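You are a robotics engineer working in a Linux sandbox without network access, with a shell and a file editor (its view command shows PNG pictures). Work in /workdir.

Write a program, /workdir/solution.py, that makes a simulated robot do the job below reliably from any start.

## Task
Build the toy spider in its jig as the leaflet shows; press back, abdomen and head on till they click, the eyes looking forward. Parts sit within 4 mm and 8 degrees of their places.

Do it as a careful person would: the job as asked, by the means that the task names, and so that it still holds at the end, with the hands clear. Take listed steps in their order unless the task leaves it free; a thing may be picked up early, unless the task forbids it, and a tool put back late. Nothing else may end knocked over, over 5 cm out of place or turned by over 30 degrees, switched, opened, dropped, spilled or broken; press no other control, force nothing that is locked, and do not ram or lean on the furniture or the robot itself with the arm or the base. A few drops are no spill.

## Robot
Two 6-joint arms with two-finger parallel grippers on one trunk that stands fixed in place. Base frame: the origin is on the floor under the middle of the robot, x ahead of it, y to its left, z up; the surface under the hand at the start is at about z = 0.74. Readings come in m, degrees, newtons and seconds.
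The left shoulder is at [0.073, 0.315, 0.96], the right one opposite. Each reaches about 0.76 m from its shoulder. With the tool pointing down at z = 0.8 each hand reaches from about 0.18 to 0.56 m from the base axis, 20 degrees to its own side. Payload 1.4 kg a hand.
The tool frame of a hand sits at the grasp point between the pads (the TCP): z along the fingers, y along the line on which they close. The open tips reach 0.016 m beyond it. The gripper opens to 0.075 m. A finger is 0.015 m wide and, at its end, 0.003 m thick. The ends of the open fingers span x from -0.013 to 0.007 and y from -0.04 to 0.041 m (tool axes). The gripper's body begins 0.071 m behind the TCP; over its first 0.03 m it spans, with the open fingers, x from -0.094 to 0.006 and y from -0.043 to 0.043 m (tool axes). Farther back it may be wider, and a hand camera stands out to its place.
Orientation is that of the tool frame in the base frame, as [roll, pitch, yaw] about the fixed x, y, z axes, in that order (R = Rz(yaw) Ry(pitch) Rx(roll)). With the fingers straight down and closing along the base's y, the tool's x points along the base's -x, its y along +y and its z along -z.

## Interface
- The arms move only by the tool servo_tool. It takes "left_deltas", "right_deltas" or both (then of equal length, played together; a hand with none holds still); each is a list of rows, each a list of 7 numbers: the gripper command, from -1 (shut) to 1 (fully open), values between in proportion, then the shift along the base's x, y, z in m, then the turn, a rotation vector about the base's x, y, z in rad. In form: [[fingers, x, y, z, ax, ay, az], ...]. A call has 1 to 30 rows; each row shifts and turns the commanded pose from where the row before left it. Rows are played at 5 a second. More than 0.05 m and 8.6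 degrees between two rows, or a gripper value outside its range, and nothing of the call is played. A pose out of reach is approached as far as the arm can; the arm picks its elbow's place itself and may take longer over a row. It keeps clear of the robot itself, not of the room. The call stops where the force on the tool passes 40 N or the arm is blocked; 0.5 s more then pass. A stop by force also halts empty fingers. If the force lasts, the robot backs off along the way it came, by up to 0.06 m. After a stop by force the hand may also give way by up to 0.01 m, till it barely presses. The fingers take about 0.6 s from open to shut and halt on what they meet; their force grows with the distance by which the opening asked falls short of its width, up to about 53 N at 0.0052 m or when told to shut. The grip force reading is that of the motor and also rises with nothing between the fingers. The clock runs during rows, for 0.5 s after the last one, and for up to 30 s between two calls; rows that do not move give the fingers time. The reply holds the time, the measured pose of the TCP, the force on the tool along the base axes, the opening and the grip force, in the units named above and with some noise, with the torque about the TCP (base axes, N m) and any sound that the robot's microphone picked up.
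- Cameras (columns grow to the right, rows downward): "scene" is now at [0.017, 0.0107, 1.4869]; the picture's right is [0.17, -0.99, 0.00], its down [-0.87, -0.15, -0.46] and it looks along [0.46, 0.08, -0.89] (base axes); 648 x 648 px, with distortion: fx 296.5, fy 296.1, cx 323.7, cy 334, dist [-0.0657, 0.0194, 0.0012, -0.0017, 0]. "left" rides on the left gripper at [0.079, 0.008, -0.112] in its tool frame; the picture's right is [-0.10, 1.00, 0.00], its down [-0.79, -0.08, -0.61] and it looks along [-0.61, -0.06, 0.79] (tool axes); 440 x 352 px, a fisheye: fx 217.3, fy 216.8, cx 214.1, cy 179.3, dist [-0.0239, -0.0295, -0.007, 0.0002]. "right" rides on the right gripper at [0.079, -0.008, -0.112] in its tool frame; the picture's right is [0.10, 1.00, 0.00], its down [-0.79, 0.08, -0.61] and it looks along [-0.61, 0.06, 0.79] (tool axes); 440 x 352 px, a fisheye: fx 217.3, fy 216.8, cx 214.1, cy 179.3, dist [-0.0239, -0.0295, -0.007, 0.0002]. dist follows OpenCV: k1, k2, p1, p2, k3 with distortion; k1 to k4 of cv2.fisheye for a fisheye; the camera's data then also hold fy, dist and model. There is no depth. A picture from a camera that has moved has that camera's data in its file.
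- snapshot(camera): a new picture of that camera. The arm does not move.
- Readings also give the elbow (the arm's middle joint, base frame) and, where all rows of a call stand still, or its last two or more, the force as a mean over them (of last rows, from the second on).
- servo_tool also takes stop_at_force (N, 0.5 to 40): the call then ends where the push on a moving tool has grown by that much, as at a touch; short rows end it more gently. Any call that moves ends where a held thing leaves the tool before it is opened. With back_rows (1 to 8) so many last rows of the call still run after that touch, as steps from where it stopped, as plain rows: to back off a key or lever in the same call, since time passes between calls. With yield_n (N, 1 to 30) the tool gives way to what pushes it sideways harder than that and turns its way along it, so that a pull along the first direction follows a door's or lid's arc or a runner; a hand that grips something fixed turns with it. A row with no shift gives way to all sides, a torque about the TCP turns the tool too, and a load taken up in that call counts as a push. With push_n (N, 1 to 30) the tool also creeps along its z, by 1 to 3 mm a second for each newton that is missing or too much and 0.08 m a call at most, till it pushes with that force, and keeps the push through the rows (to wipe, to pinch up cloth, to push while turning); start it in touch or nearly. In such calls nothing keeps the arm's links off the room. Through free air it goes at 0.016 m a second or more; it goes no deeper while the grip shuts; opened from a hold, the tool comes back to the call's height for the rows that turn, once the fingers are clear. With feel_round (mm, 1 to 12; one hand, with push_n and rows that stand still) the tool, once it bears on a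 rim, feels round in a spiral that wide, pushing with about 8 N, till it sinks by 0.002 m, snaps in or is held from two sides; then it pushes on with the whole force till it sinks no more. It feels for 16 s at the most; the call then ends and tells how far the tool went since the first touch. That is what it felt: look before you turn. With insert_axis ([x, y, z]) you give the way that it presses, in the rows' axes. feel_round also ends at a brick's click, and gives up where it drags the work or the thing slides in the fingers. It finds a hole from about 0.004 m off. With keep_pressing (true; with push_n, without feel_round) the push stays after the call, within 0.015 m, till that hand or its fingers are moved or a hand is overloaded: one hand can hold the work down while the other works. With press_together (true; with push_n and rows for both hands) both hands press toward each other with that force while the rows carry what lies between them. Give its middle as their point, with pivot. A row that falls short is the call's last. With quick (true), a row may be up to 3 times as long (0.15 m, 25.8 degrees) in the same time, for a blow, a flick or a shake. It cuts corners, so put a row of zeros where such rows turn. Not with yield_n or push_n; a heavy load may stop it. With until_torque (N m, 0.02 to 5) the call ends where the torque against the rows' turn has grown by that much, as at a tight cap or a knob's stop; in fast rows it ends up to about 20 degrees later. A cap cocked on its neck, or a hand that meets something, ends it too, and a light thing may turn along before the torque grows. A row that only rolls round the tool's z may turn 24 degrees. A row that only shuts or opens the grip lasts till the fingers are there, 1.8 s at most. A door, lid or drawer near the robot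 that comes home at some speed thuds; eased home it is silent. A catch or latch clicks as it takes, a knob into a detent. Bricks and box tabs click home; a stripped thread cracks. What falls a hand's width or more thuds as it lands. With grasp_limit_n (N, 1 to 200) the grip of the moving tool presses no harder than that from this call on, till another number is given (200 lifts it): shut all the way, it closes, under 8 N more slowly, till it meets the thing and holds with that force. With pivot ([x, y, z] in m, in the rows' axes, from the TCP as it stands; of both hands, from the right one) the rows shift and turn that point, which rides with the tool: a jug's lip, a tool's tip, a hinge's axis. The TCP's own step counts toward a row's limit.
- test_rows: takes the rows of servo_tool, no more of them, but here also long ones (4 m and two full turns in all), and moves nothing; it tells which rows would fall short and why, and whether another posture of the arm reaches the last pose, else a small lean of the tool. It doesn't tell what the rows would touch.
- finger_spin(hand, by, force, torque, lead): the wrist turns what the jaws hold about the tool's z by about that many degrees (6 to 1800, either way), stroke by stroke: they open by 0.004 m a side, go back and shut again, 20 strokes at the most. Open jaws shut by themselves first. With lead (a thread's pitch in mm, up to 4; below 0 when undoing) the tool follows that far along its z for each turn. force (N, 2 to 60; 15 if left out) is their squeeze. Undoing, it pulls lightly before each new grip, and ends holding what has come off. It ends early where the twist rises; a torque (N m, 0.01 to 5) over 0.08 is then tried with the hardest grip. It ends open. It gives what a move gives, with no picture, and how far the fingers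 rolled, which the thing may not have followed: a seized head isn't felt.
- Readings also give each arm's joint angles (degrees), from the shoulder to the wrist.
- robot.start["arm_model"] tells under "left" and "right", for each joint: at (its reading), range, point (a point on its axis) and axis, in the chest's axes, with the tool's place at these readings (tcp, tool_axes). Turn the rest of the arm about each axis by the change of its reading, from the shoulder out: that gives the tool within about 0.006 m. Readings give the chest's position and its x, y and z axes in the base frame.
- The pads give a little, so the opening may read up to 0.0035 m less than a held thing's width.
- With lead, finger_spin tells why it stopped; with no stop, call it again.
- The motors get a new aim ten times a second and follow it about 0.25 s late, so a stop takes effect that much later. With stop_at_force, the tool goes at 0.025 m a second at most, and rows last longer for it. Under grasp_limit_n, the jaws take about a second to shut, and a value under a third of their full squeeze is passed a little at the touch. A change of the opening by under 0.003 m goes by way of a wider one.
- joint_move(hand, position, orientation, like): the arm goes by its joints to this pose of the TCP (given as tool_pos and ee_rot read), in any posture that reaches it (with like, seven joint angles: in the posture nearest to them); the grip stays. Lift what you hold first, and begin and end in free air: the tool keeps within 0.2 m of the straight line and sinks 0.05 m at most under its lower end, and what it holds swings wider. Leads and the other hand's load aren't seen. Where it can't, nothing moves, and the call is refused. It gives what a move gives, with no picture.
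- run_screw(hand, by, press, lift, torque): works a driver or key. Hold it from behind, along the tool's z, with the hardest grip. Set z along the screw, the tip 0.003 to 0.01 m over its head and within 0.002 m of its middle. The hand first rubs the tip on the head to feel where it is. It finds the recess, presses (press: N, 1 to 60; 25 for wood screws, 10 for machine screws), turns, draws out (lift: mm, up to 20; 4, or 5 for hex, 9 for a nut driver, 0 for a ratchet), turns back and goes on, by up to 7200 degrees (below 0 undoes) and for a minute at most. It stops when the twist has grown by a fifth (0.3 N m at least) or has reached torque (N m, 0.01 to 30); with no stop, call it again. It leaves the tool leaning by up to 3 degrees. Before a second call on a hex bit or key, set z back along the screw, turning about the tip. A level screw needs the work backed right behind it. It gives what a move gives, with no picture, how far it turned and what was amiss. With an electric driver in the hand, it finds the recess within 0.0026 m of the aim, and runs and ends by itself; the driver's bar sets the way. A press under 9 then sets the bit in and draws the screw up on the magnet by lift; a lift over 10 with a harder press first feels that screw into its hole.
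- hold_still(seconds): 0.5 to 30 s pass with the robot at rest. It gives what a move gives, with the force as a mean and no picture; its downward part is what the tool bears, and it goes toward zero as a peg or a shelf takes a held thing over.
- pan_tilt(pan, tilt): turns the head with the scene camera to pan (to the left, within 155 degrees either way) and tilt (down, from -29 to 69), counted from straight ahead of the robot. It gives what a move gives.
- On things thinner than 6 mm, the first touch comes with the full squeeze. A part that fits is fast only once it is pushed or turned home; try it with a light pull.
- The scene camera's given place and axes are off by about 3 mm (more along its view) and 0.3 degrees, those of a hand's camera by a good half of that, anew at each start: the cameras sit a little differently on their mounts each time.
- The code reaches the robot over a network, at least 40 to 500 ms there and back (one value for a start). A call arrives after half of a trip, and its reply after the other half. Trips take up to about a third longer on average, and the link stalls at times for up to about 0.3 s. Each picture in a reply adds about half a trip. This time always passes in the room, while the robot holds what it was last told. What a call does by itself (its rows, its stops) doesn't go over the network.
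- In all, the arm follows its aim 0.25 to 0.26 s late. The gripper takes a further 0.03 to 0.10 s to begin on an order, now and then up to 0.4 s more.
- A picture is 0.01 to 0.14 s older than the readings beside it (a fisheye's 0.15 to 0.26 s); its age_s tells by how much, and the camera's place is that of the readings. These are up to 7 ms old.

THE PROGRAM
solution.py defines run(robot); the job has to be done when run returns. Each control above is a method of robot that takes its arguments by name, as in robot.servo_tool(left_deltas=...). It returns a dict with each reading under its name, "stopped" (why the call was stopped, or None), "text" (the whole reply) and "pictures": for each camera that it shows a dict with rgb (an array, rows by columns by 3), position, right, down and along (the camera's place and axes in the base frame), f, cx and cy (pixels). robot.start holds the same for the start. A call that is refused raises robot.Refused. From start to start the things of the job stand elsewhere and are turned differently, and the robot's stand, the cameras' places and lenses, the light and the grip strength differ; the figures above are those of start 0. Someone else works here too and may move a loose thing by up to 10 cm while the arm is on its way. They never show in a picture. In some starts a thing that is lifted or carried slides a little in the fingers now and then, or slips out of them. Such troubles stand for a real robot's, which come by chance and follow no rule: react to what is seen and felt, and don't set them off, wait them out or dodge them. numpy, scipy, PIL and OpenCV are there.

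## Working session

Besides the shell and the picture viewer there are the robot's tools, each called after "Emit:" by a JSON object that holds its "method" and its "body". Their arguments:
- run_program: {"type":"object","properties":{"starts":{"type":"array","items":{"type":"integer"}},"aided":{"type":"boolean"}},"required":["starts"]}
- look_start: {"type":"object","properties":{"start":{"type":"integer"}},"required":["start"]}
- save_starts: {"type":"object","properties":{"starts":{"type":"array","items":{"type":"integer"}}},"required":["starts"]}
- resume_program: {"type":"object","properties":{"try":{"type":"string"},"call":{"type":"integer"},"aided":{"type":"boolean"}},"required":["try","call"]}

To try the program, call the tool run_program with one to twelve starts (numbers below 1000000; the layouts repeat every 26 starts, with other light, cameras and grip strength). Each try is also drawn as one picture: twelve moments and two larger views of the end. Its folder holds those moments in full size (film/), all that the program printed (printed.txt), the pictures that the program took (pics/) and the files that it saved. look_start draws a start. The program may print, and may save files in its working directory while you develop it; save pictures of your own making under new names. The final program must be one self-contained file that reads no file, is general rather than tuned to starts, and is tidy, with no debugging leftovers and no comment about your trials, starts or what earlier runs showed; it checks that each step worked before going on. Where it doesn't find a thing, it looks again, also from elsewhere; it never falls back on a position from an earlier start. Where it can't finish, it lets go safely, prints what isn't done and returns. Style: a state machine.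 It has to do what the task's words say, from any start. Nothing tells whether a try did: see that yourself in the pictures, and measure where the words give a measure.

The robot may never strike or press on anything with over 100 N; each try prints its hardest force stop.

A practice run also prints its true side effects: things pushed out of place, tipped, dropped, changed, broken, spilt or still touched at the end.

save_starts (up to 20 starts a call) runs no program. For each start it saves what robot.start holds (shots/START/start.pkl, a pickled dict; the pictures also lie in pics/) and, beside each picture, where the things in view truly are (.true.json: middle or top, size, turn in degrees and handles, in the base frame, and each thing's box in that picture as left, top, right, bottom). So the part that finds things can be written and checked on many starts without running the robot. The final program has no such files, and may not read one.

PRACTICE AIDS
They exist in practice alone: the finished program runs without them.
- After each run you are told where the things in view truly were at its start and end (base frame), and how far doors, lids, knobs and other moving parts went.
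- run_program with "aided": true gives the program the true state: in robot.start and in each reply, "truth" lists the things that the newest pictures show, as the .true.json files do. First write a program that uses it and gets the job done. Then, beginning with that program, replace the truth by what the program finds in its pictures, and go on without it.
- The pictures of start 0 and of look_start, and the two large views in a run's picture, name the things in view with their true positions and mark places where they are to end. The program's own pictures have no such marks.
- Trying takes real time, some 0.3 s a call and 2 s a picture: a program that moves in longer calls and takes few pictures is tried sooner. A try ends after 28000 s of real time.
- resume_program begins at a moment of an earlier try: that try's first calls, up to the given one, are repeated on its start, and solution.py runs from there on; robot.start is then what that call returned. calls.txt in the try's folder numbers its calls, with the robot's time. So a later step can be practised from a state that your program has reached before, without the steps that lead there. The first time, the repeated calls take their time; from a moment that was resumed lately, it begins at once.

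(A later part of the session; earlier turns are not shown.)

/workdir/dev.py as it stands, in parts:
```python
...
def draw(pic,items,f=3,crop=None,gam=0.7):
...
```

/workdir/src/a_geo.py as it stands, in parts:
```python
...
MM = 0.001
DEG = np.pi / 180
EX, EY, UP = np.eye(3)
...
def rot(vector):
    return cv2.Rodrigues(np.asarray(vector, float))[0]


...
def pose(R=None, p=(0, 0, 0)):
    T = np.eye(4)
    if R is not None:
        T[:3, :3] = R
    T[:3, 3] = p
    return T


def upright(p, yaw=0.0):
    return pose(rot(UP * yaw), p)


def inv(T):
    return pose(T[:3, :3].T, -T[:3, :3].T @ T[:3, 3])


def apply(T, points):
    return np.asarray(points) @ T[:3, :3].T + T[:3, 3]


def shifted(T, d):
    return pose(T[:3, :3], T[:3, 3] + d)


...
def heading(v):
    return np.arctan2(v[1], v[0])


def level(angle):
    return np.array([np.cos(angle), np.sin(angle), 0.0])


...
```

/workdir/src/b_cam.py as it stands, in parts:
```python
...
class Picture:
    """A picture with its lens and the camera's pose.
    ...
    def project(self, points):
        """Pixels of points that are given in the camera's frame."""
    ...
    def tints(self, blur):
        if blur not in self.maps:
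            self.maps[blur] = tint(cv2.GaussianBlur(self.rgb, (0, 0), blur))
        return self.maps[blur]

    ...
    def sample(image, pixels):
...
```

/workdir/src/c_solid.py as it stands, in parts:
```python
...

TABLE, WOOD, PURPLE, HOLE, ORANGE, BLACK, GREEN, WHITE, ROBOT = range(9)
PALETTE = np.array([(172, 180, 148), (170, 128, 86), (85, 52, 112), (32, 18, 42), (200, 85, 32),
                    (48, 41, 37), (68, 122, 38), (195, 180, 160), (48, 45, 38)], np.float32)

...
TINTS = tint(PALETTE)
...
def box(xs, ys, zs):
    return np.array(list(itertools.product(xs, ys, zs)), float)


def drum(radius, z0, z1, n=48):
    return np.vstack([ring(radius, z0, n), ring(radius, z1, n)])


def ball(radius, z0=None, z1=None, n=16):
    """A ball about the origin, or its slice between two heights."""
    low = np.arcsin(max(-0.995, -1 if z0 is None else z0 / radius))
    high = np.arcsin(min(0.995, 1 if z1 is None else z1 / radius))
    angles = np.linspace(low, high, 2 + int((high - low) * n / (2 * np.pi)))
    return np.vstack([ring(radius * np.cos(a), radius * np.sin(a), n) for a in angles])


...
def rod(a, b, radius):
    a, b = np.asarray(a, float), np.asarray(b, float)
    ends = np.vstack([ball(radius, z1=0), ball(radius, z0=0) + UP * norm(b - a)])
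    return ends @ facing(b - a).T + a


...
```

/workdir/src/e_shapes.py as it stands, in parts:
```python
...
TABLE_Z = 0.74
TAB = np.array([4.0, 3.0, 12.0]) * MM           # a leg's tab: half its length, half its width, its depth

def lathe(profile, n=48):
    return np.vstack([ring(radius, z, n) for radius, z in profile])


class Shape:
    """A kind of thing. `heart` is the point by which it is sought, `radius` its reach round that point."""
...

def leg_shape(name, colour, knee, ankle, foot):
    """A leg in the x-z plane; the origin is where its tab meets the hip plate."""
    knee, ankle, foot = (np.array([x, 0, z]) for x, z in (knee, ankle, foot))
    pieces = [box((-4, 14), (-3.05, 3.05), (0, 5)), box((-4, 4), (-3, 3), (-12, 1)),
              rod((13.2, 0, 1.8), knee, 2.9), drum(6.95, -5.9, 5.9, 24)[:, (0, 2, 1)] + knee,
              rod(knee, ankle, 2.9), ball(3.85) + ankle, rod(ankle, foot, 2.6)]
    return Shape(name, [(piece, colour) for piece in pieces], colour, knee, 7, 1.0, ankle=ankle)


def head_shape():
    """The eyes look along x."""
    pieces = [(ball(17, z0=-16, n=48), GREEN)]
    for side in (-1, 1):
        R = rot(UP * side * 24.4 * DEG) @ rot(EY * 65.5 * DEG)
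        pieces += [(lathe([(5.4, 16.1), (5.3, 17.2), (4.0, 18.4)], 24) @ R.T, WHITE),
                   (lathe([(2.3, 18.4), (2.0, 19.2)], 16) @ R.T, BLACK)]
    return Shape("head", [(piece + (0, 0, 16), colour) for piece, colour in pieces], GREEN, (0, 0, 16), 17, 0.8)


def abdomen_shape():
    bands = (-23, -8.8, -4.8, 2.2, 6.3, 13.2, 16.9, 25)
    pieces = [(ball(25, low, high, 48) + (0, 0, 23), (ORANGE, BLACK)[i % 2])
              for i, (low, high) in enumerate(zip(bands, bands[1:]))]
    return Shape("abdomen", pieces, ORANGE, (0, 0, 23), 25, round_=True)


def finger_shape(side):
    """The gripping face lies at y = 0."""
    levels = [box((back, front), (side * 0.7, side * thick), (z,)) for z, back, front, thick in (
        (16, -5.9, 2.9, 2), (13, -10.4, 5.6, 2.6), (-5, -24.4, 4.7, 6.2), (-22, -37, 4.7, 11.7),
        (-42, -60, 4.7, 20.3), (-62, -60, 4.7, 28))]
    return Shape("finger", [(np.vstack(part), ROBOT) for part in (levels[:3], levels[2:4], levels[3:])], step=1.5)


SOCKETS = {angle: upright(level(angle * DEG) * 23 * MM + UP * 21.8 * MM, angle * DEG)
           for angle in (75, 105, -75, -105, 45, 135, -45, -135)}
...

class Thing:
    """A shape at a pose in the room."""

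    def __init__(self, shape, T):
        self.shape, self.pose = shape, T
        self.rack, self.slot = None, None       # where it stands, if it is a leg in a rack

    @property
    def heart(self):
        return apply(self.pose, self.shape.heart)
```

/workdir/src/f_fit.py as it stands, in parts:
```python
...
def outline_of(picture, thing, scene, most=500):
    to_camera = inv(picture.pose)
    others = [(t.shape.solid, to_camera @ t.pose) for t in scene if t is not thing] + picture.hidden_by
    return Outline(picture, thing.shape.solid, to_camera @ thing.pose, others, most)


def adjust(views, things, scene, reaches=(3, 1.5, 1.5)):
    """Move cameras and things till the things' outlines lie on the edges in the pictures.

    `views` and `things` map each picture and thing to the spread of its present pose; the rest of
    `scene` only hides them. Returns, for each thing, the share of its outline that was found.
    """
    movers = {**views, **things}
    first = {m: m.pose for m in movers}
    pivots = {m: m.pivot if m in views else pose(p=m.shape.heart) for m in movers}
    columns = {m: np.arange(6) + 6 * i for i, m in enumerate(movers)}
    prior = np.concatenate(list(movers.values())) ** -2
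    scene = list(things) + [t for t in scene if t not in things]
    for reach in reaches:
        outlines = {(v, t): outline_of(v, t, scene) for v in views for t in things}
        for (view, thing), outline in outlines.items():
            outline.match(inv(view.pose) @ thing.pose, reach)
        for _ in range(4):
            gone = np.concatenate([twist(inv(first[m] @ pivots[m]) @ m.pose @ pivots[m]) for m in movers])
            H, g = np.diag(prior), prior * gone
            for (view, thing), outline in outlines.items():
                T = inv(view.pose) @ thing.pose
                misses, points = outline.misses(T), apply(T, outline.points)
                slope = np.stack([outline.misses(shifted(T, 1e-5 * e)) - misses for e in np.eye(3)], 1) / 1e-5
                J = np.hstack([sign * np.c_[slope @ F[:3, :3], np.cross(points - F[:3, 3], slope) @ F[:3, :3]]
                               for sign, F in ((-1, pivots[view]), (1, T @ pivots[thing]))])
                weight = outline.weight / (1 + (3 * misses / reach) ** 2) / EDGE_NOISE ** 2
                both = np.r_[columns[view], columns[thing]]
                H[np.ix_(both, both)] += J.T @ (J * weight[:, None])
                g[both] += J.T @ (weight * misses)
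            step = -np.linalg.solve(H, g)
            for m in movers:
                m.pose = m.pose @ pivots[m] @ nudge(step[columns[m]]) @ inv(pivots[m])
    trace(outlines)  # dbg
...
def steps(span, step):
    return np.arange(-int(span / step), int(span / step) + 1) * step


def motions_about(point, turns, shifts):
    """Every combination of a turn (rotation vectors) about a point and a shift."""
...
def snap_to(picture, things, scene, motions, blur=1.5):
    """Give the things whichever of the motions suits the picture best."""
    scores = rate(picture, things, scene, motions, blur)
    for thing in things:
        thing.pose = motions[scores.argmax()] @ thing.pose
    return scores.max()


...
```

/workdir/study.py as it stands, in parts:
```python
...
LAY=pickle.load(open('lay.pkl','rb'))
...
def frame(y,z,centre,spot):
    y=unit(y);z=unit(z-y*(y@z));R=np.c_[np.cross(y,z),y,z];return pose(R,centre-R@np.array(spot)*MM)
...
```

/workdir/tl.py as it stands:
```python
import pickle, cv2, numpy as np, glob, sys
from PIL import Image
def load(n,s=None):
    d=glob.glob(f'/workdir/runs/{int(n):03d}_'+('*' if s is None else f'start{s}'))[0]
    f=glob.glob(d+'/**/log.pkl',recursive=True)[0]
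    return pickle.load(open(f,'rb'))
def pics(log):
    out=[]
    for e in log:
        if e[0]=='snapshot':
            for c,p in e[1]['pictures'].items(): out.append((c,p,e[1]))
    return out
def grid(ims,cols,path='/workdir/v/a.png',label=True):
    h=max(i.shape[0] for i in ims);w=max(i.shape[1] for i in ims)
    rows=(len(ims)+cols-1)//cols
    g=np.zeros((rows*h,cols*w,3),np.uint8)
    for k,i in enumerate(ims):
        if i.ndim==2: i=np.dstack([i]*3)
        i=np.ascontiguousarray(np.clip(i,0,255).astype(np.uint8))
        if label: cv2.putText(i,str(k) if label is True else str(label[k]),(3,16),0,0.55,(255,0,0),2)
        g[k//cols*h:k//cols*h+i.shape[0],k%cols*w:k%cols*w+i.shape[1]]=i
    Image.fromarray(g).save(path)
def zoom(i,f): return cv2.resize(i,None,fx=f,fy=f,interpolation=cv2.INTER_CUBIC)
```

```bash
cd /workdir && python3 - <<'E'
from study import *
L=LAY[7]
for t in L['things']: print({k:v for k,v in t.items() if k!='box'})
print(L['start']['arm_model']['left'])
E
```

```text
{'name': 'short leg', 'centre': [0.318, 0.344, 0.775], 'size': [0.08, 0.012, 0.06], 'yaw': 91.0, 'tilt': 0, 'foot_top_z': [0.745, 0.806]}
{'name': 'short leg', 'centre': [0.364, 0.345, 0.775], 'size': [0.08, 0.012, 0.06], 'yaw': 91.0, 'tilt': 0, 'foot_top_z': [0.745, 0.806]}
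{'name': 'long leg', 'centre': [0.41, 0.354, 0.777], 'size': [0.096, 0.012, 0.064], 'yaw': 91.0, 'tilt': 0, 'foot_top_z': [0.745, 0.81]}
{'name': 'long leg', 'centre': [0.456, 0.355, 0.777], 'size': [0.096, 0.012, 0.064], 'yaw': 91.0, 'tilt': 0, 'foot_top_z': [0.745, 0.81]}
{'name': 'short leg', 'centre': [0.502, -0.162, 0.775], 'size': [0.08, 0.012, 0.06], 'yaw': -75.0, 'tilt': 0, 'foot_top_z': [0.745, 0.806]}
{'name': 'short leg', 'centre': [0.547, -0.15, 0.775], 'size': [0.08, 0.012, 0.06], 'yaw': -75.0, 'tilt': 0, 'foot_top_z': [0.745, 0.806]}
{'name': 'long leg', 'centre': [0.593, -0.146, 0.777], 'size': [0.096, 0.012, 0.064], 'yaw': -75.0, 'tilt': 0, 'foot_top_z': [0.745, 0.81]}
{'name': 'long leg', 'centre': [0.638, -0.134, 0.777], 'size': [0.096, 0.012, 0.064], 'yaw': -75.0, 'tilt': 0, 'foot_top_z': [0.745, 0.81]}
{'name': 'spider back', 'centre': [0.763, 0.356, 0.752], 'size': [0.056, 0.056, 0.024], 'yaw': 102.0, 'tilt': 0, 'foot_top_z': [0.74, 0.764]}
{'name': 'spider abdomen', 'centre': [0.655, 0.08, 0.764], 'size': [0.05, 0.05, 0.048], 'yaw': 87.0, 'tilt': 0, 'foot_top_z': [0.74, 0.788]}
{'name': 'spider head', 'centre': [0.399, -0.157, 0.756], 'size': [0.034, 0.034, 0.033], 'yaw': -149.0, 'tilt': 0, 'foot_top_z': [0.74, 0.773]}
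{'name': 'leg block', 'centre': [0.387, 0.35, 0.751], 'size': [0.12, 0.184, 0.022], 'yaw': -89.0, 'tilt': 0, 'foot_top_z': [0.74, 0.762]}
{'name': 'treat insert', 'centre': [0.495, -0.44, 0.764], 'size': [0.178, 0.178, 0.049], 'yaw': -80.0, 'tilt': 0, 'foot_top_z': [0.74, 0.789]}
{'name': 'spider belly', 'centre': [0.509, 0.105, 0.762], 'size': [0.064, 0.137, 0.032], 'yaw': -90.0, 'tilt': 0, 'foot_top_z': [0.746, 0.778]}
{'name': 'party bucket', 'centre': [0.495, -0.675, 0.812], 'size': [0.174, 0.174, 0.144], 'yaw': 180.0, 'tilt': 0, 'foot_top_z': [0.74, 0.884]}
{'name': 'ball of twine', 'centre': [0.516, 0.489, 0.776], 'size': [0.074, 0.074, 0.072], 'yaw': -57.0, 'tilt': 0, 'foot_top_z': [0.74, 0.812]}
{'at': [10.01, 5.34, 0.0, 91.89, 82.71, 89.64, 9.69], 'range': [[-148.0, 173.0], [-88.0, 118.0], [0.0, 0.0], [2.0, 175.0], [-88.0, 88.0], [2.0, 178.0], [-118.0, 118.0]], 'point': [[0.06, 0.3, -0.0409], [0.0797, 0.2965, 0.0], [0.0797, 0.2965, 0.0], [0.1039, 0.2922, 0.2629], [0.3507, 0.2487, 0.2915], [0.3896, 0.2418, 0.2176], [0.3507, 0.2485, 0.1822]], 'axis': [[0.0, 0.0, -1.0], [0.1738, 0.9848, 0.0], [0.0, 0.0, 0.0], [0.1738, 0.9848, 0.0], [0.1738, 0.9848, 0.0], [0.9848, -0.1738, 0.0009], [0.0002, 0.0064, 1.0]], 'slides': [False, False, False, False, False, False, False], 'tcp': [0.3067, 0.2479, 0.0512], 'tool_axes': [[-1.0, 0.0055, 0.0002], [0.0055, 1.0, -0.0064], [-0.0002, -0.0064, -1.0]]}
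```

```bash
cd /workdir && python3 - <<'E'
from study import *
import json
for s in range(26):
    L=LAY[s];seen=set()
    for f in glob.glob(f'shots/{s}/pics/*.true.json'):
        for t in json.load(open(f))['things']:
            if 'leaf' in t['name'] or 'card' in t['name'] or 'table' in t['name']:
                k=str({k:v for k,v in t.items() if k not in('box',)})
                if k not in seen: seen.add(k);print(s,L['B'].round(3),k[:200])
E
cat ba.py | head -60
```

```text
from dev import *
import dev
SH={s.name:s for s in(SHORT_LEG,LONG_LEG,BACK,ABDOMEN,HEAD,BELLY,JIG,RACK)}
OBS=pickle.load(open('obs.pkl','rb'));LOGS={}
def views(name,every=1):
    out=[]
    for k in [k for k in OBS if k[3]==name][::every]:
        if k[:2] not in LOGS: LOGS[k[:2]]=pics(load(*k[:2]))
        p=Picture(LOGS[k[:2]][k[2]][1]);T,oth,hid,p.pose=OBS[k];p.key=k;p.truth=LOGS[k[:2]][k[2]][2].get('truth')
        p.T=T;p.others=[(SH[n].solid,X) for n,X in oth if not(name=='belly' and n=='jig')]+list(zip((FINGERS[-1].solid,FINGERS[1].solid,PALM.solid),hid));out.append(p)
    return out
def ba(V,build,P,free,steps_,its=4,rotprior=.05,sig=3):
    for it in range(its):
        solids=[Solid(b,s) for b,s in zip(build(P),steps_)];obs=[]
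        for p in V:
            O=[Outline(p,s,p.T,[(t,p.T) for t in solids if t is not s]+p.others) for s in solids]
            for o in O:o.match(p.T,3 if it<2 else 2)
            x,H=gn(lambda x:np.concatenate([o.misses(p.T@nudge(x)) for o in O]),np.zeros(6),np.concatenate([o.weight for o in O]),np.r_[[1/0.01**2]*3,[1/rotprior**2]*3],c=1)
            p.T=p.T@nudge(x);p.O=O;obs.append(([(k,o,np.eye(4)) for k,o in enumerate(O)],p.T))
        r=shape_step(build,P,free,solids,obs,c=1 if it<2 else .6,sig=sig)
    print(round(r,3),{k:round(P[k],2) for k in free})
```

```bash
cd /workdir && python3 - <<'E'
from study import *
seen=set()
for d in sorted(glob.glob('runs/*')):
    n,s=d[5:].split('_start')
    try: L=load(int(n),int(s))
    except Exception as e: continue
    for e in L:
        for t in e[1].get('truth',[]) or []:
            if 'leaf' in t['name']:
                k=(s,str({k:v for k,v in t.items() if k!='box'}))
                if k not in seen: seen.add(k);print(LAY[int(s)%26]['B'].round(3),k)
# rectified table views
ims=[]
for s in (3,7,15,20,21,23):
    p=Picture(LAY[s]['start']['pictures']['scene']);B=LAY[s]['B']
    xs=np.arange(.95,.15,-.002);ys=np.arange(.55,-.55,-.002)
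    P=np.stack(np.meshgrid(xs,ys,[TABLE_Z],indexing='ij'),-1)[:,:,0]
    im=p.sample(p.rgb,p.project(apply(inv(p.pose),P))).astype(np.uint8).copy()
    f=lambda x,y:(int((.55-y)/.002),int((.95-x)/.002))
    cv2.line(im,f(B[0]+.19,B[1]+.21),f(B[0]+.19,B[1]-.21),(255,0,0),1)
    ims.append(im)
grid(ims,3)
E
```

```text
[0.505 0.105] ('7', "{'name': 'leaflet', 'centre': [0.809, 0.06, 0.873], 'size': [0.42, 0.193, 0.265], 'yaw': -91.0, 'tilt': 0, 'foot_top_z': [0.74, 1.005]}")
[0.504 0.005] ('25', "{'name': 'leaflet', 'centre': [0.727, 0.107, 0.873], 'size': [0.42, 0.193, 0.265], 'yaw': -85.0, 'tilt': 0, 'foot_top_z': [0.74, 1.005]}")
[ 0.505 -0.045] ('2', "{'name': 'leaflet', 'centre': [0.766, 0.062, 0.873], 'size': [0.42, 0.193, 0.265], 'yaw': -93.0, 'tilt': 0, 'foot_top_z': [0.74, 1.005]}")
[0.505 0.105] ('5', "{'name': 'leaflet', 'centre': [0.797, 0.144, 0.873], 'size': [0.42, 0.193, 0.265], 'yaw': -91.0, 'tilt': 0, 'foot_top_z': [0.74, 1.005]}")
[0.506 0.004] ('9', "{'name': 'leaflet', 'centre': [0.755, 0.001, 0.873], 'size': [0.42, 0.193, 0.265], 'yaw': -92.0, 'tilt': 0, 'foot_top_z': [0.74, 1.005]}")
[0.558 0.006] ('11', "{'name': 'leaflet', 'centre': [0.785, -0.065, 0.873], 'size': [0.42, 0.193, 0.265], 'yaw': -95.0, 'tilt': 0, 'foot_top_z': [0.74, 1.005]}")
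[0.506 0.004] ('15', "{'name': 'leaflet', 'centre': [0.814, -0.013, 0.873], 'size': [0.42, 0.193, 0.265], 'yaw': -85.0, 'tilt': 0, 'foot_top_z': [0.74, 1.005]}")Traceback (most recent call last):
  File "<stdin>", line 15, in <module>
KeyError: 'pictures'
```

View /workdir/v/a.png

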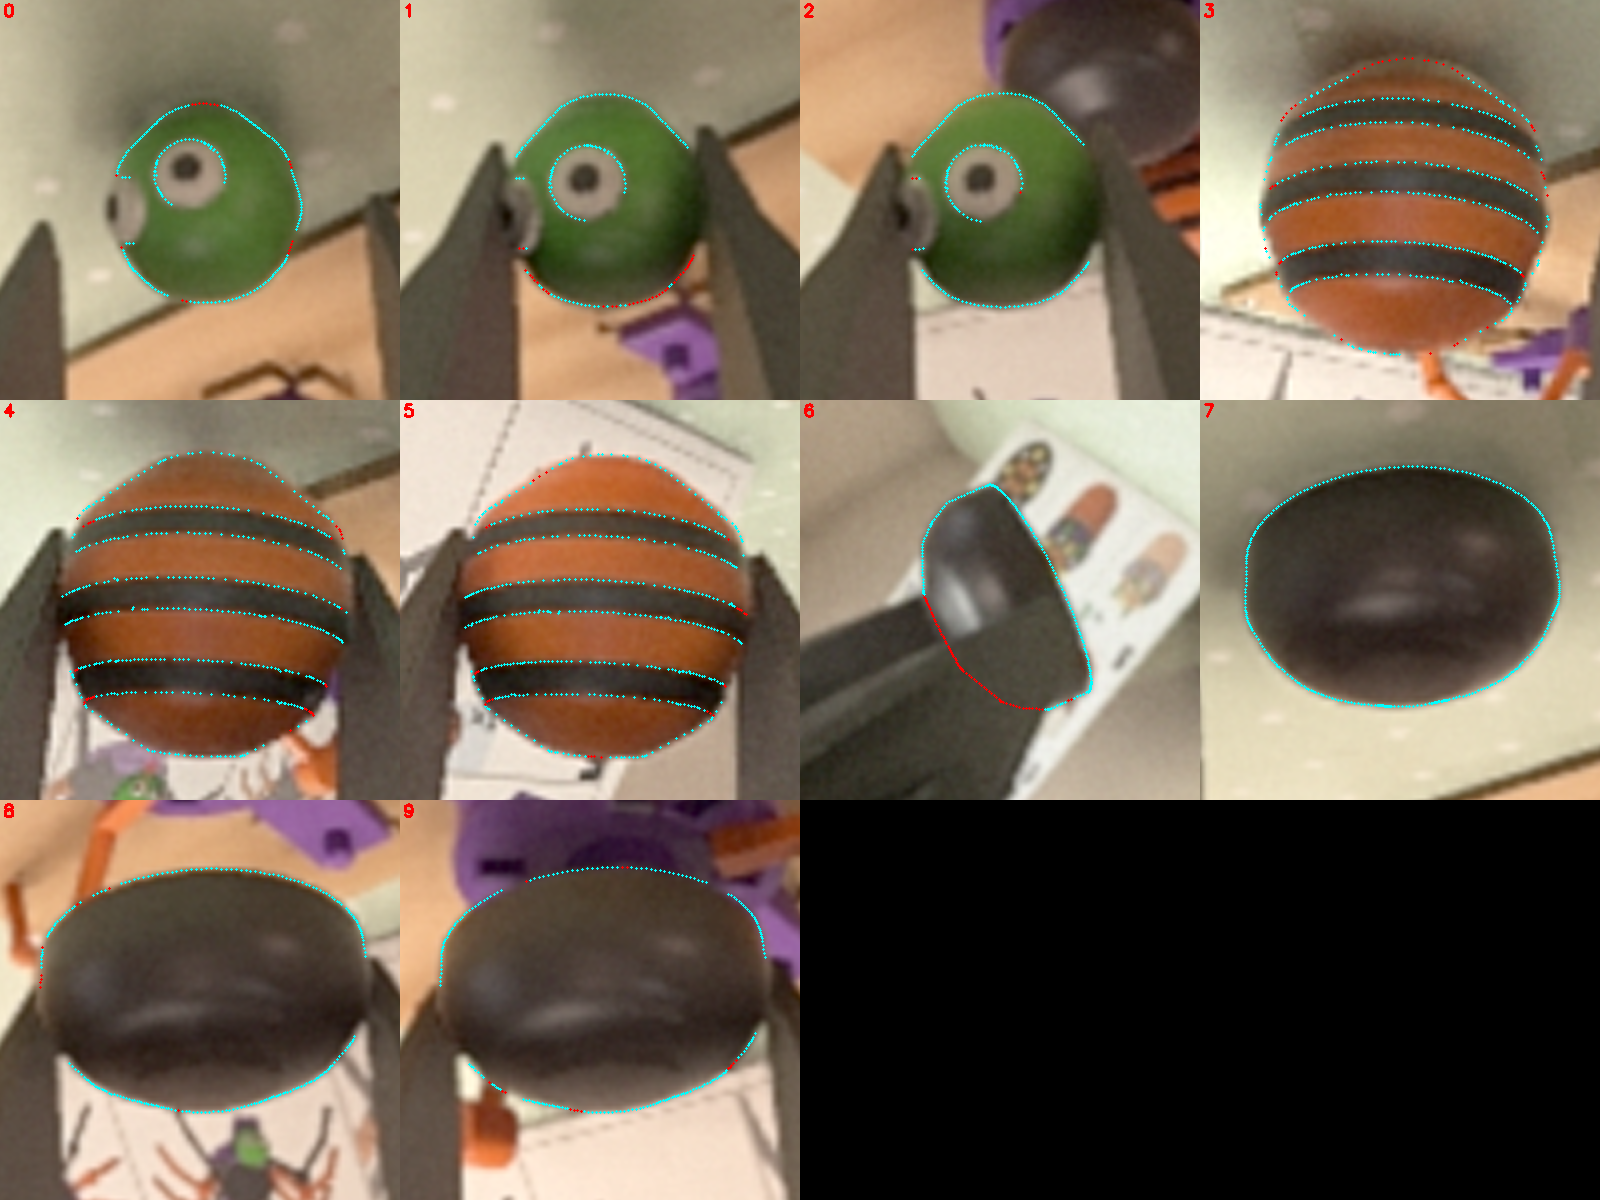

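```bash
cd /workdir && python3 - <<'E'
from study import *
TR={7:(.809,.06,-91),25:(.727,.107,-85),2:(.766,.062,-93),5:(.797,.144,-91),9:(.755,.001,-92),11:(.785,-.065,-95),15:(.814,-.013,-85)}
ims=[]
for s in (7,25,2,5,9,11,15,20,23):
    p=Picture(pickle.load(open(f'shots/{s}/start.pkl','rb'))['pictures']['scene'])
    f=2;im=zoom(p.rgb.astype(np.uint8),f)
    c=p.project(apply(inv(p.pose),np.array([.72,.03,.8])))
    if s in TR:
        x,y,a=TR[s];T=upright((x,y,TABLE_Z),(a+90)*DEG)
        P=np.array([(-.0965,.21,0),(-.0965,-.21,0),(.038,-.21,.265),(.038,.21,.265)])
        for q in p.project(apply(inv(p.pose)@T,P)): cv2.circle(im,tuple(((q+.5)*f).astype(int)),3,(255,0,0),1)
    x0,y0=int(c[0]-135),int(c[1]-85);ims.append(im[y0*f:(y0+170)*f,x0*f:(x0+270)*f])
grid(ims,3,label=(7,25,2,5,9,11,15,20,23))
E
```

```text
(no output)
```

View /workdir/v/a.png

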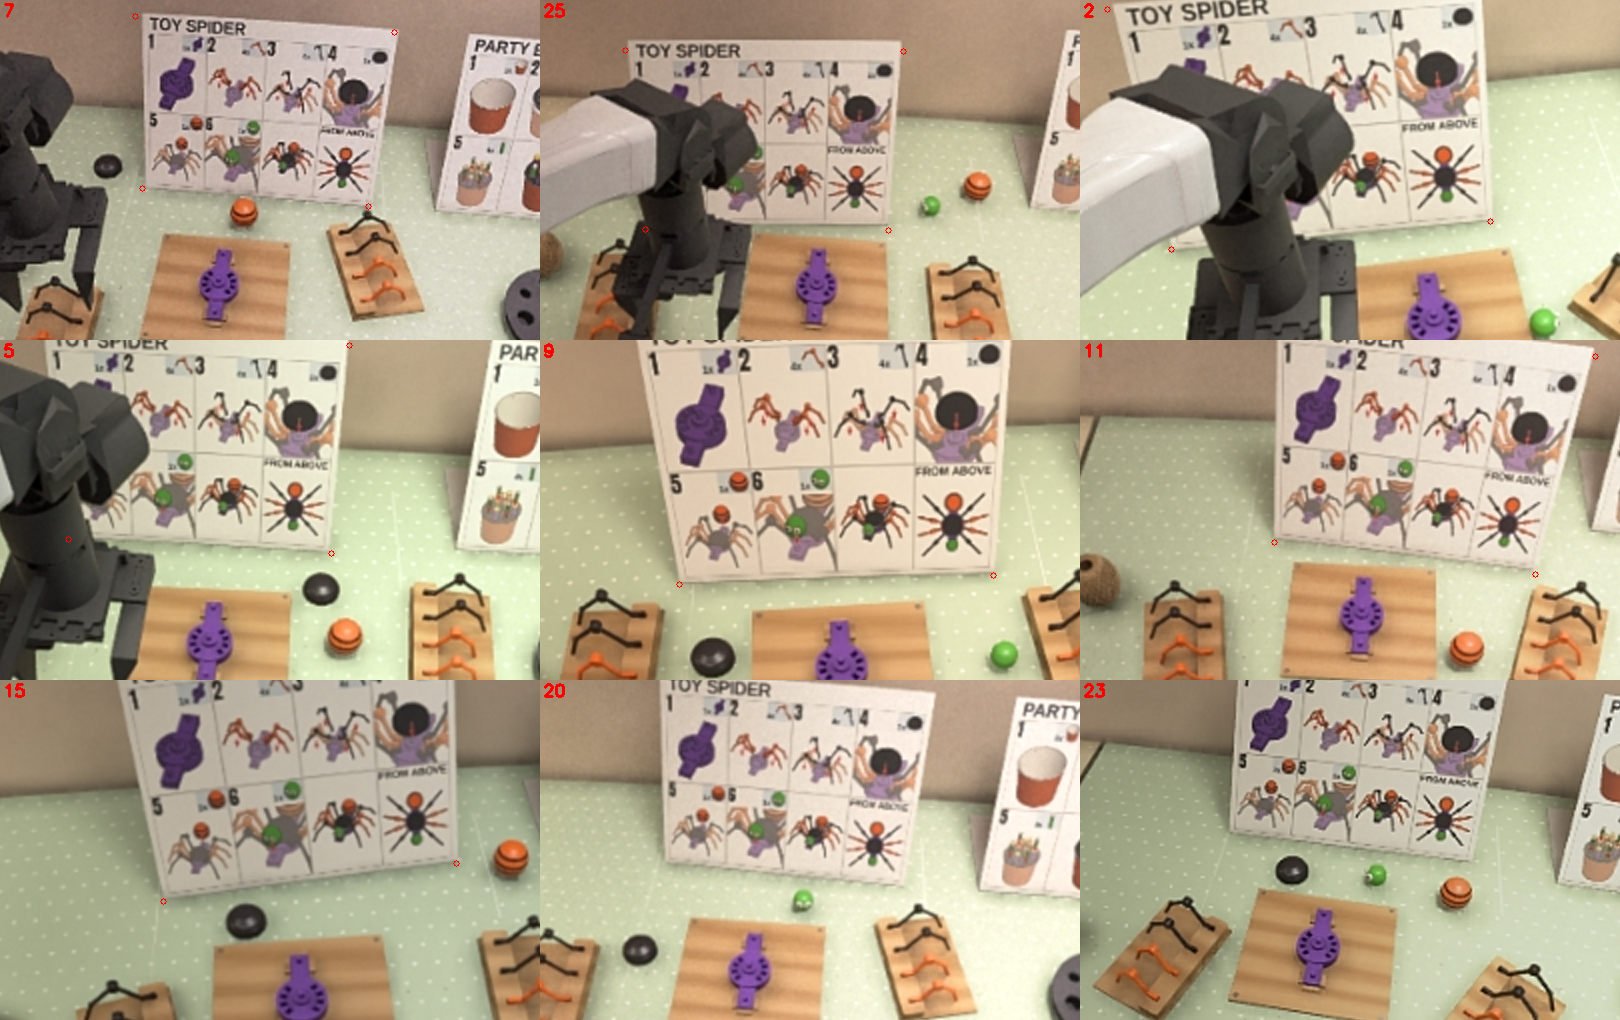

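```bash
cd /workdir && mkdir -p old && cp -r src old/src_ctx2
python3 - <<'E'
import re
s=open('src/e_shapes.py').read()
a=s.index('def leg_shape');b=s.index('def finger_shape')
s=s[:a]+'''def leg_shape(name, colour, knee, ankle, foot):
    """A leg in the x-z plane; the origin is where its tab meets the hip plate."""
    knee, ankle, foot = (np.array([x, 0, z]) for x, z in (knee, ankle, foot))
    pieces = [box((-3.9, 15), (-3.1, 3.1), (0, 5.3)), box((-3.8, 3.8), (-3.1, 3.1), (-TAB / MM, 1)),
              rod(HIP, knee, 3), drum(7, -5.5, 5.5, 24)[:, (0, 2, 1)] + knee,
              rod(knee, ankle, 3), ball(3.9) + ankle, rod(ankle, foot, 2.7)]
    return Shape(name, [(piece, colour) for piece in pieces], colour, knee, 7, 1.0, ankle=ankle)


def eyes(profile):
    """Two discs on the face of the head, which looks along x."""
    turns = [rot(UP * side * 26.7 * DEG) @ rot(EY * 70.8 * DEG) for side in (-1, 1)]
    return [lathe(profile, 24) @ R.T + (0, 0, 16.9) for R in turns]


def head_shape():
    pieces = [(lathe([(10.2, 0), (16.2, 10.4), (17, 18.7), (14.5, 25.9), (11.8, 29.4), (4, 33)]), GREEN), PEG_HOLE]
    pieces += [(disc, WHITE) for disc in eyes([(5.6, 16), (5.6, 17.1), (5.2, 18)])]
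    pieces += [(disc, BLACK) for disc in eyes([(2.3, 18), (2.3, 18.5)])]
    return Shape("head", pieces, GREEN, (0, 0, 17.5), 17, 0.8)


def abdomen_shape():
    radii, heights = (10.7, 23, 25, 23.2, 18.7, 8.2), (0, 11.4, 24.7, 32.8, 41.5, 48)
    bands, pieces = (0, 14.8, 19.2, 26, 30.4, 37, 41.5, 48), [PEG_HOLE]
    for low, high, colour in zip(bands, bands[1:], itertools.cycle((ORANGE, BLACK))):
        levels = np.unique(np.clip(heights, low, high))
        pieces.append((lathe(zip(np.interp(levels, heights, radii), levels)), colour))
    return Shape("abdomen", pieces, ORANGE, (0, 0, 24), 25, round_=True)


'''+s[b:]
s=s.replace("TAB = np.array([4.0, 3.0, 12.0]) * MM           # a leg's tab: half its length, half its width, its depth",
"TAB = 11 * MM                       # how far a leg's tab reaches into its socket\nHIP = np.array([13.2, 0, 1.8])      # where a leg's thigh begins\nLEAFLET_SIZE = np.array([140.0, 210, 265])      # how far it leans back, half its width, its height")
a=s.index('SOCKETS = ');b=s.index('RACK = ')
s=s[:a]+'''SOCKETS = {angle: upright(level(angle * DEG) * 23 * MM + UP * 22.1 * MM, angle * DEG)
           for angle in (45, 75, 105, 135, -45, -75, -105, -135)}
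SLOTS = [upright(np.array([-39.8, y, 22]) * MM) for y in (69, 23, -23, -69)]
PEG_HOLE = (drum(4.3, -0.02, 0.02, 24), HOLE)

SHORT_LEG = leg_shape("short leg", ORANGE, (33.1, 35.7), (60.2, 15.4), (72.1, -13.9))
LONG_LEG = leg_shape("long leg", BLACK, (40.0, 39.9), (73.2, 15.3), (87.9, -13.7))
BACK = Shape("back", [(lathe([(28, 0), (28, 10), (25, 15.5), (21.6, 19), (10.9, 24)], 64), BLACK)],
             BLACK, (0, 0, 8), 28, round_=True)
ABDOMEN, HEAD = abdomen_shape(), head_shape()
BELLY = Shape("belly", [(piece, PURPLE) for piece in (
    drum(32, 6, 22.1, 96), box((-64.3, 71.3), (-11.6, 11.6), (6, 18)), drum(12, 20, 29), drum(3.9, 20, 38, 16),
    drum(3.9, 10, 27, 16) + (-53, 0, 0), drum(3.9, 10, 27, 16) + (60, 0, 0))]
    + [(apply(T, box((-4.43, 4.43), (-3.42, 3.42), (-0.02, 0.02)) * MM) / MM, HOLE) for T in SOCKETS.values()],
    PURPLE, (0, 0, 22), 32)
JIG = Shape("jig", [(piece, WOOD) for piece in (
    box((-105, 105), (-112, 112), (0, 6)), box((-71, -65.3), (-11, 11), (6, 12.4)),
    *(box(xs, (side * 12.5, side * 17.5), (6, 12.4)) for xs in ((-62, -43.5), (45.5, 69)) for side in (-1, 1)))],
    WOOD, step=4)
LEAFLET = Shape("leaflet", [(np.vstack([box((0, 2), (0,), (0,)) + LEAFLET_SIZE * (top, side, top)
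                                        for top in (0, 1) for side in (-1, 1)]), PAPER)], PAPER, step=8)
'''+s[b:]
a=s.index('class Thing')
s=s[:a]+'''class Thing:
    """A shape at a pose in the room. That pose errs about `pivot`, which is given in the shape's frame."""

    def __init__(self, shape, T):
        self.shape, self.pose, self.pivot = shape, T, pose(p=shape.heart)
        self.base, self.place = None, None      # the rack or belly on which it sits, and its place there

    @property
    def heart(self):
        return apply(self.pose, self.shape.heart)
'''
open('src/e_shapes.py','w').write(s)
s=open('src/c_solid.py').read()
s=s.replace("WHITE, ROBOT = range(9)","WHITE, PAPER, ROBOT = range(10)").replace("(195, 180, 160), (48, 45, 38)]","(195, 180, 160), (200, 178, 172), (48, 45, 38)]")
open('src/c_solid.py','w').write(s)
s=open('src/f_fit.py').read()
s=s.replace("    pivots = {m: m.pivot if m in views else pose(p=m.shape.heart) for m in movers}\n","")
s=s.replace("pivots[m]","m.pivot").replace("pivots[view]","view.pivot").replace("pivots[thing]","thing.pivot")
open('src/f_fit.py','w').write(s)
E
python3 - <<'E'
from dev import *
TR={7:(.809,.06,-91),25:(.727,.107,-85),2:(.766,.062,-93),5:(.797,.144,-91),9:(.755,.001,-92),11:(.785,-.065,-95),15:(.814,-.013,-85)}
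LAY=pickle.load(open('lay.pkl','rb'));ims=[]
for s in range(26):
    p=Picture(pickle.load(open(f'shots/{s}/start.pkl','rb'))['pictures']['scene'])
    J=upright(np.r_[LAY[s]['B'],TABLE_Z]);t=Thing(LEAFLET,shifted(J,EX*.2));t0=time.time()
    sc=snap_to(p,[t],[],motions_about(t.heart,np.outer(steps(10,2)*DEG,UP),box(steps(.09,.006),steps(.2,.008),(0,))),2.0)
    print(s,round(sc,2),(t.heart-J[:3,3])[:2],round(heading(t.pose[:,0])/DEG),(t.heart[:2]+t.pose[:2,0]*.0965-TR[s][:2],TR[s][2]+90) if s in TR else '',round(time.time()-t0,2))
E
```

```text
0 0.16 [ 0.188 -0.008] 0  0.83
1 0.22 [ 0.224 -0.072] 0  0.47
2 0.13 [0.164 0.112] -2 (array([-0.001,  0.002]), -3) 0.44
3 0.13 [ 0.188 -0.088] 2  0.46
4 0.07 [ 0.188 -0.08 ] 2  0.38
5 0.16 [0.2   0.048] -2 (array([0.004, 0.006]), -1) 0.32
6 0.2 [ 0.236 -0.032] 0  0.39
7 0.19 [ 0.212 -0.048] 0 (array([ 0.004, -0.003]), -1) 0.33
8 0.2 [0.182 0.112] 0  0.33
9 0.25 [0.158 0.   ] -2 (array([ 0.005, -0.   ]), -2) 0.35
10 0.13 [0.146 0.104] 10  0.38
11 0.22 [ 0.14  -0.064] -4 (array([0.009, 0.   ]), -5) 0.38
12 0.24 [ 0.206 -0.048] -6  0.4
13 0.12 [ 0.224 -0.008] -2  0.43
14 0.25 [0.17 0.04] -6  0.33
15 0.22 [ 0.212 -0.024] 6 (array([-0.   ,  0.003]), 5) 0.32
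16 0.08 [0.224 0.024] -2  0.32
17 0.14 [0.212 0.088] 0  0.32
18 0.2 [0.212 0.128] 4  0.31
19 0.25 [0.152 0.008] 4  0.3
20 0.2 [ 0.218 -0.024] -2  0.31
21 0.2 [0.218 0.008] -2  0.37
22 0.08 [0.224 0.04 ] -2  0.31
23 0.18 [ 0.23  -0.016] 0  0.32
24 0.11 [ 0.212 -0.056] -2  0.35
25 0.13 [0.146 0.096] 4 (array([0.019, 0.001]), 5) 0.31
```

```bash
cd /workdir && python3 - <<'E'
from dev import *
LAY=pickle.load(open('lay.pkl','rb'));ims=[]
for s in (1,9,11,15,20,23,25,10,16):
    p=Picture(pickle.load(open(f'shots/{s}/start.pkl','rb'))['pictures']['scene'])
    J=upright(np.r_[LAY[s]['B'],TABLE_Z]);t=Thing(LEAFLET,shifted(J,EX*.2));t0=time.time()
    sc=snap_to(p,[t],[],motions_about(t.heart,np.outer(steps(10,2)*DEG,UP),box(steps(.09,.006),steps(.2,.008),(0,))),2.0)
    o=outline_of(p,t,[]);T=inv(p.pose)@t.pose
    a,b=[p.sample(p.tints(1.5),p.project(apply(T,o.points+k*3*o.outward))) for k in(-1,1)]
    lo=o.points[:,2]<.003;mid=(o.points[:,2]<.12)&~lo;hi=o.points[:,2]>.2
    print(s,lo.sum(),mid.sum(),hi.sum(),*[np.median((a-b)[m],0) for m in(lo,mid,hi)])
    c=p.project(apply(T,np.array([.05,0,.1])))
    ims.append(draw(p,[(o,T)],2,(c[0]-135,c[1]-85,270,170),1))
grid(ims,3)
print(TINTS[PAPER]-TINTS[TABLE])
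E
```

```text
1 53 34 126 [0.07  0.112 0.062] [0.145 0.095 0.068] [ 0.202 -0.093  0.043]
9 53 34 126 [0.078 0.108 0.06 ] [0.072 0.088 0.078] [ 0.208 -0.113  0.057]
11 53 34 126 [0.042 0.1   0.064] [0.046 0.07  0.077] [ 0.214 -0.143  0.066]
15 53 34 126 [0.035 0.108 0.058] [0.114 0.09  0.062] [ 0.185 -0.081  0.04 ]
20 53 34 126 [0.035 0.099 0.057] [0.029 0.076 0.062] [ 0.181 -0.104  0.051]
23 53 34 126 [0.031 0.095 0.062] [0.095 0.066 0.075] [ 0.141 -0.086  0.036]
25 53 34 126 [0.101 0.085 0.058] [0.015 0.084 0.059] [ 0.183 -0.105  0.055]
10 53 34 126 [0.02  0.103 0.061] [0.013 0.038 0.021] [ 0.195 -0.101  0.056]
16 53 34 126 [0.064 0.005 0.017] [0.025 0.057 0.056] [ 0.185 -0.103  0.048]
[0.052 0.192 0.116]
```

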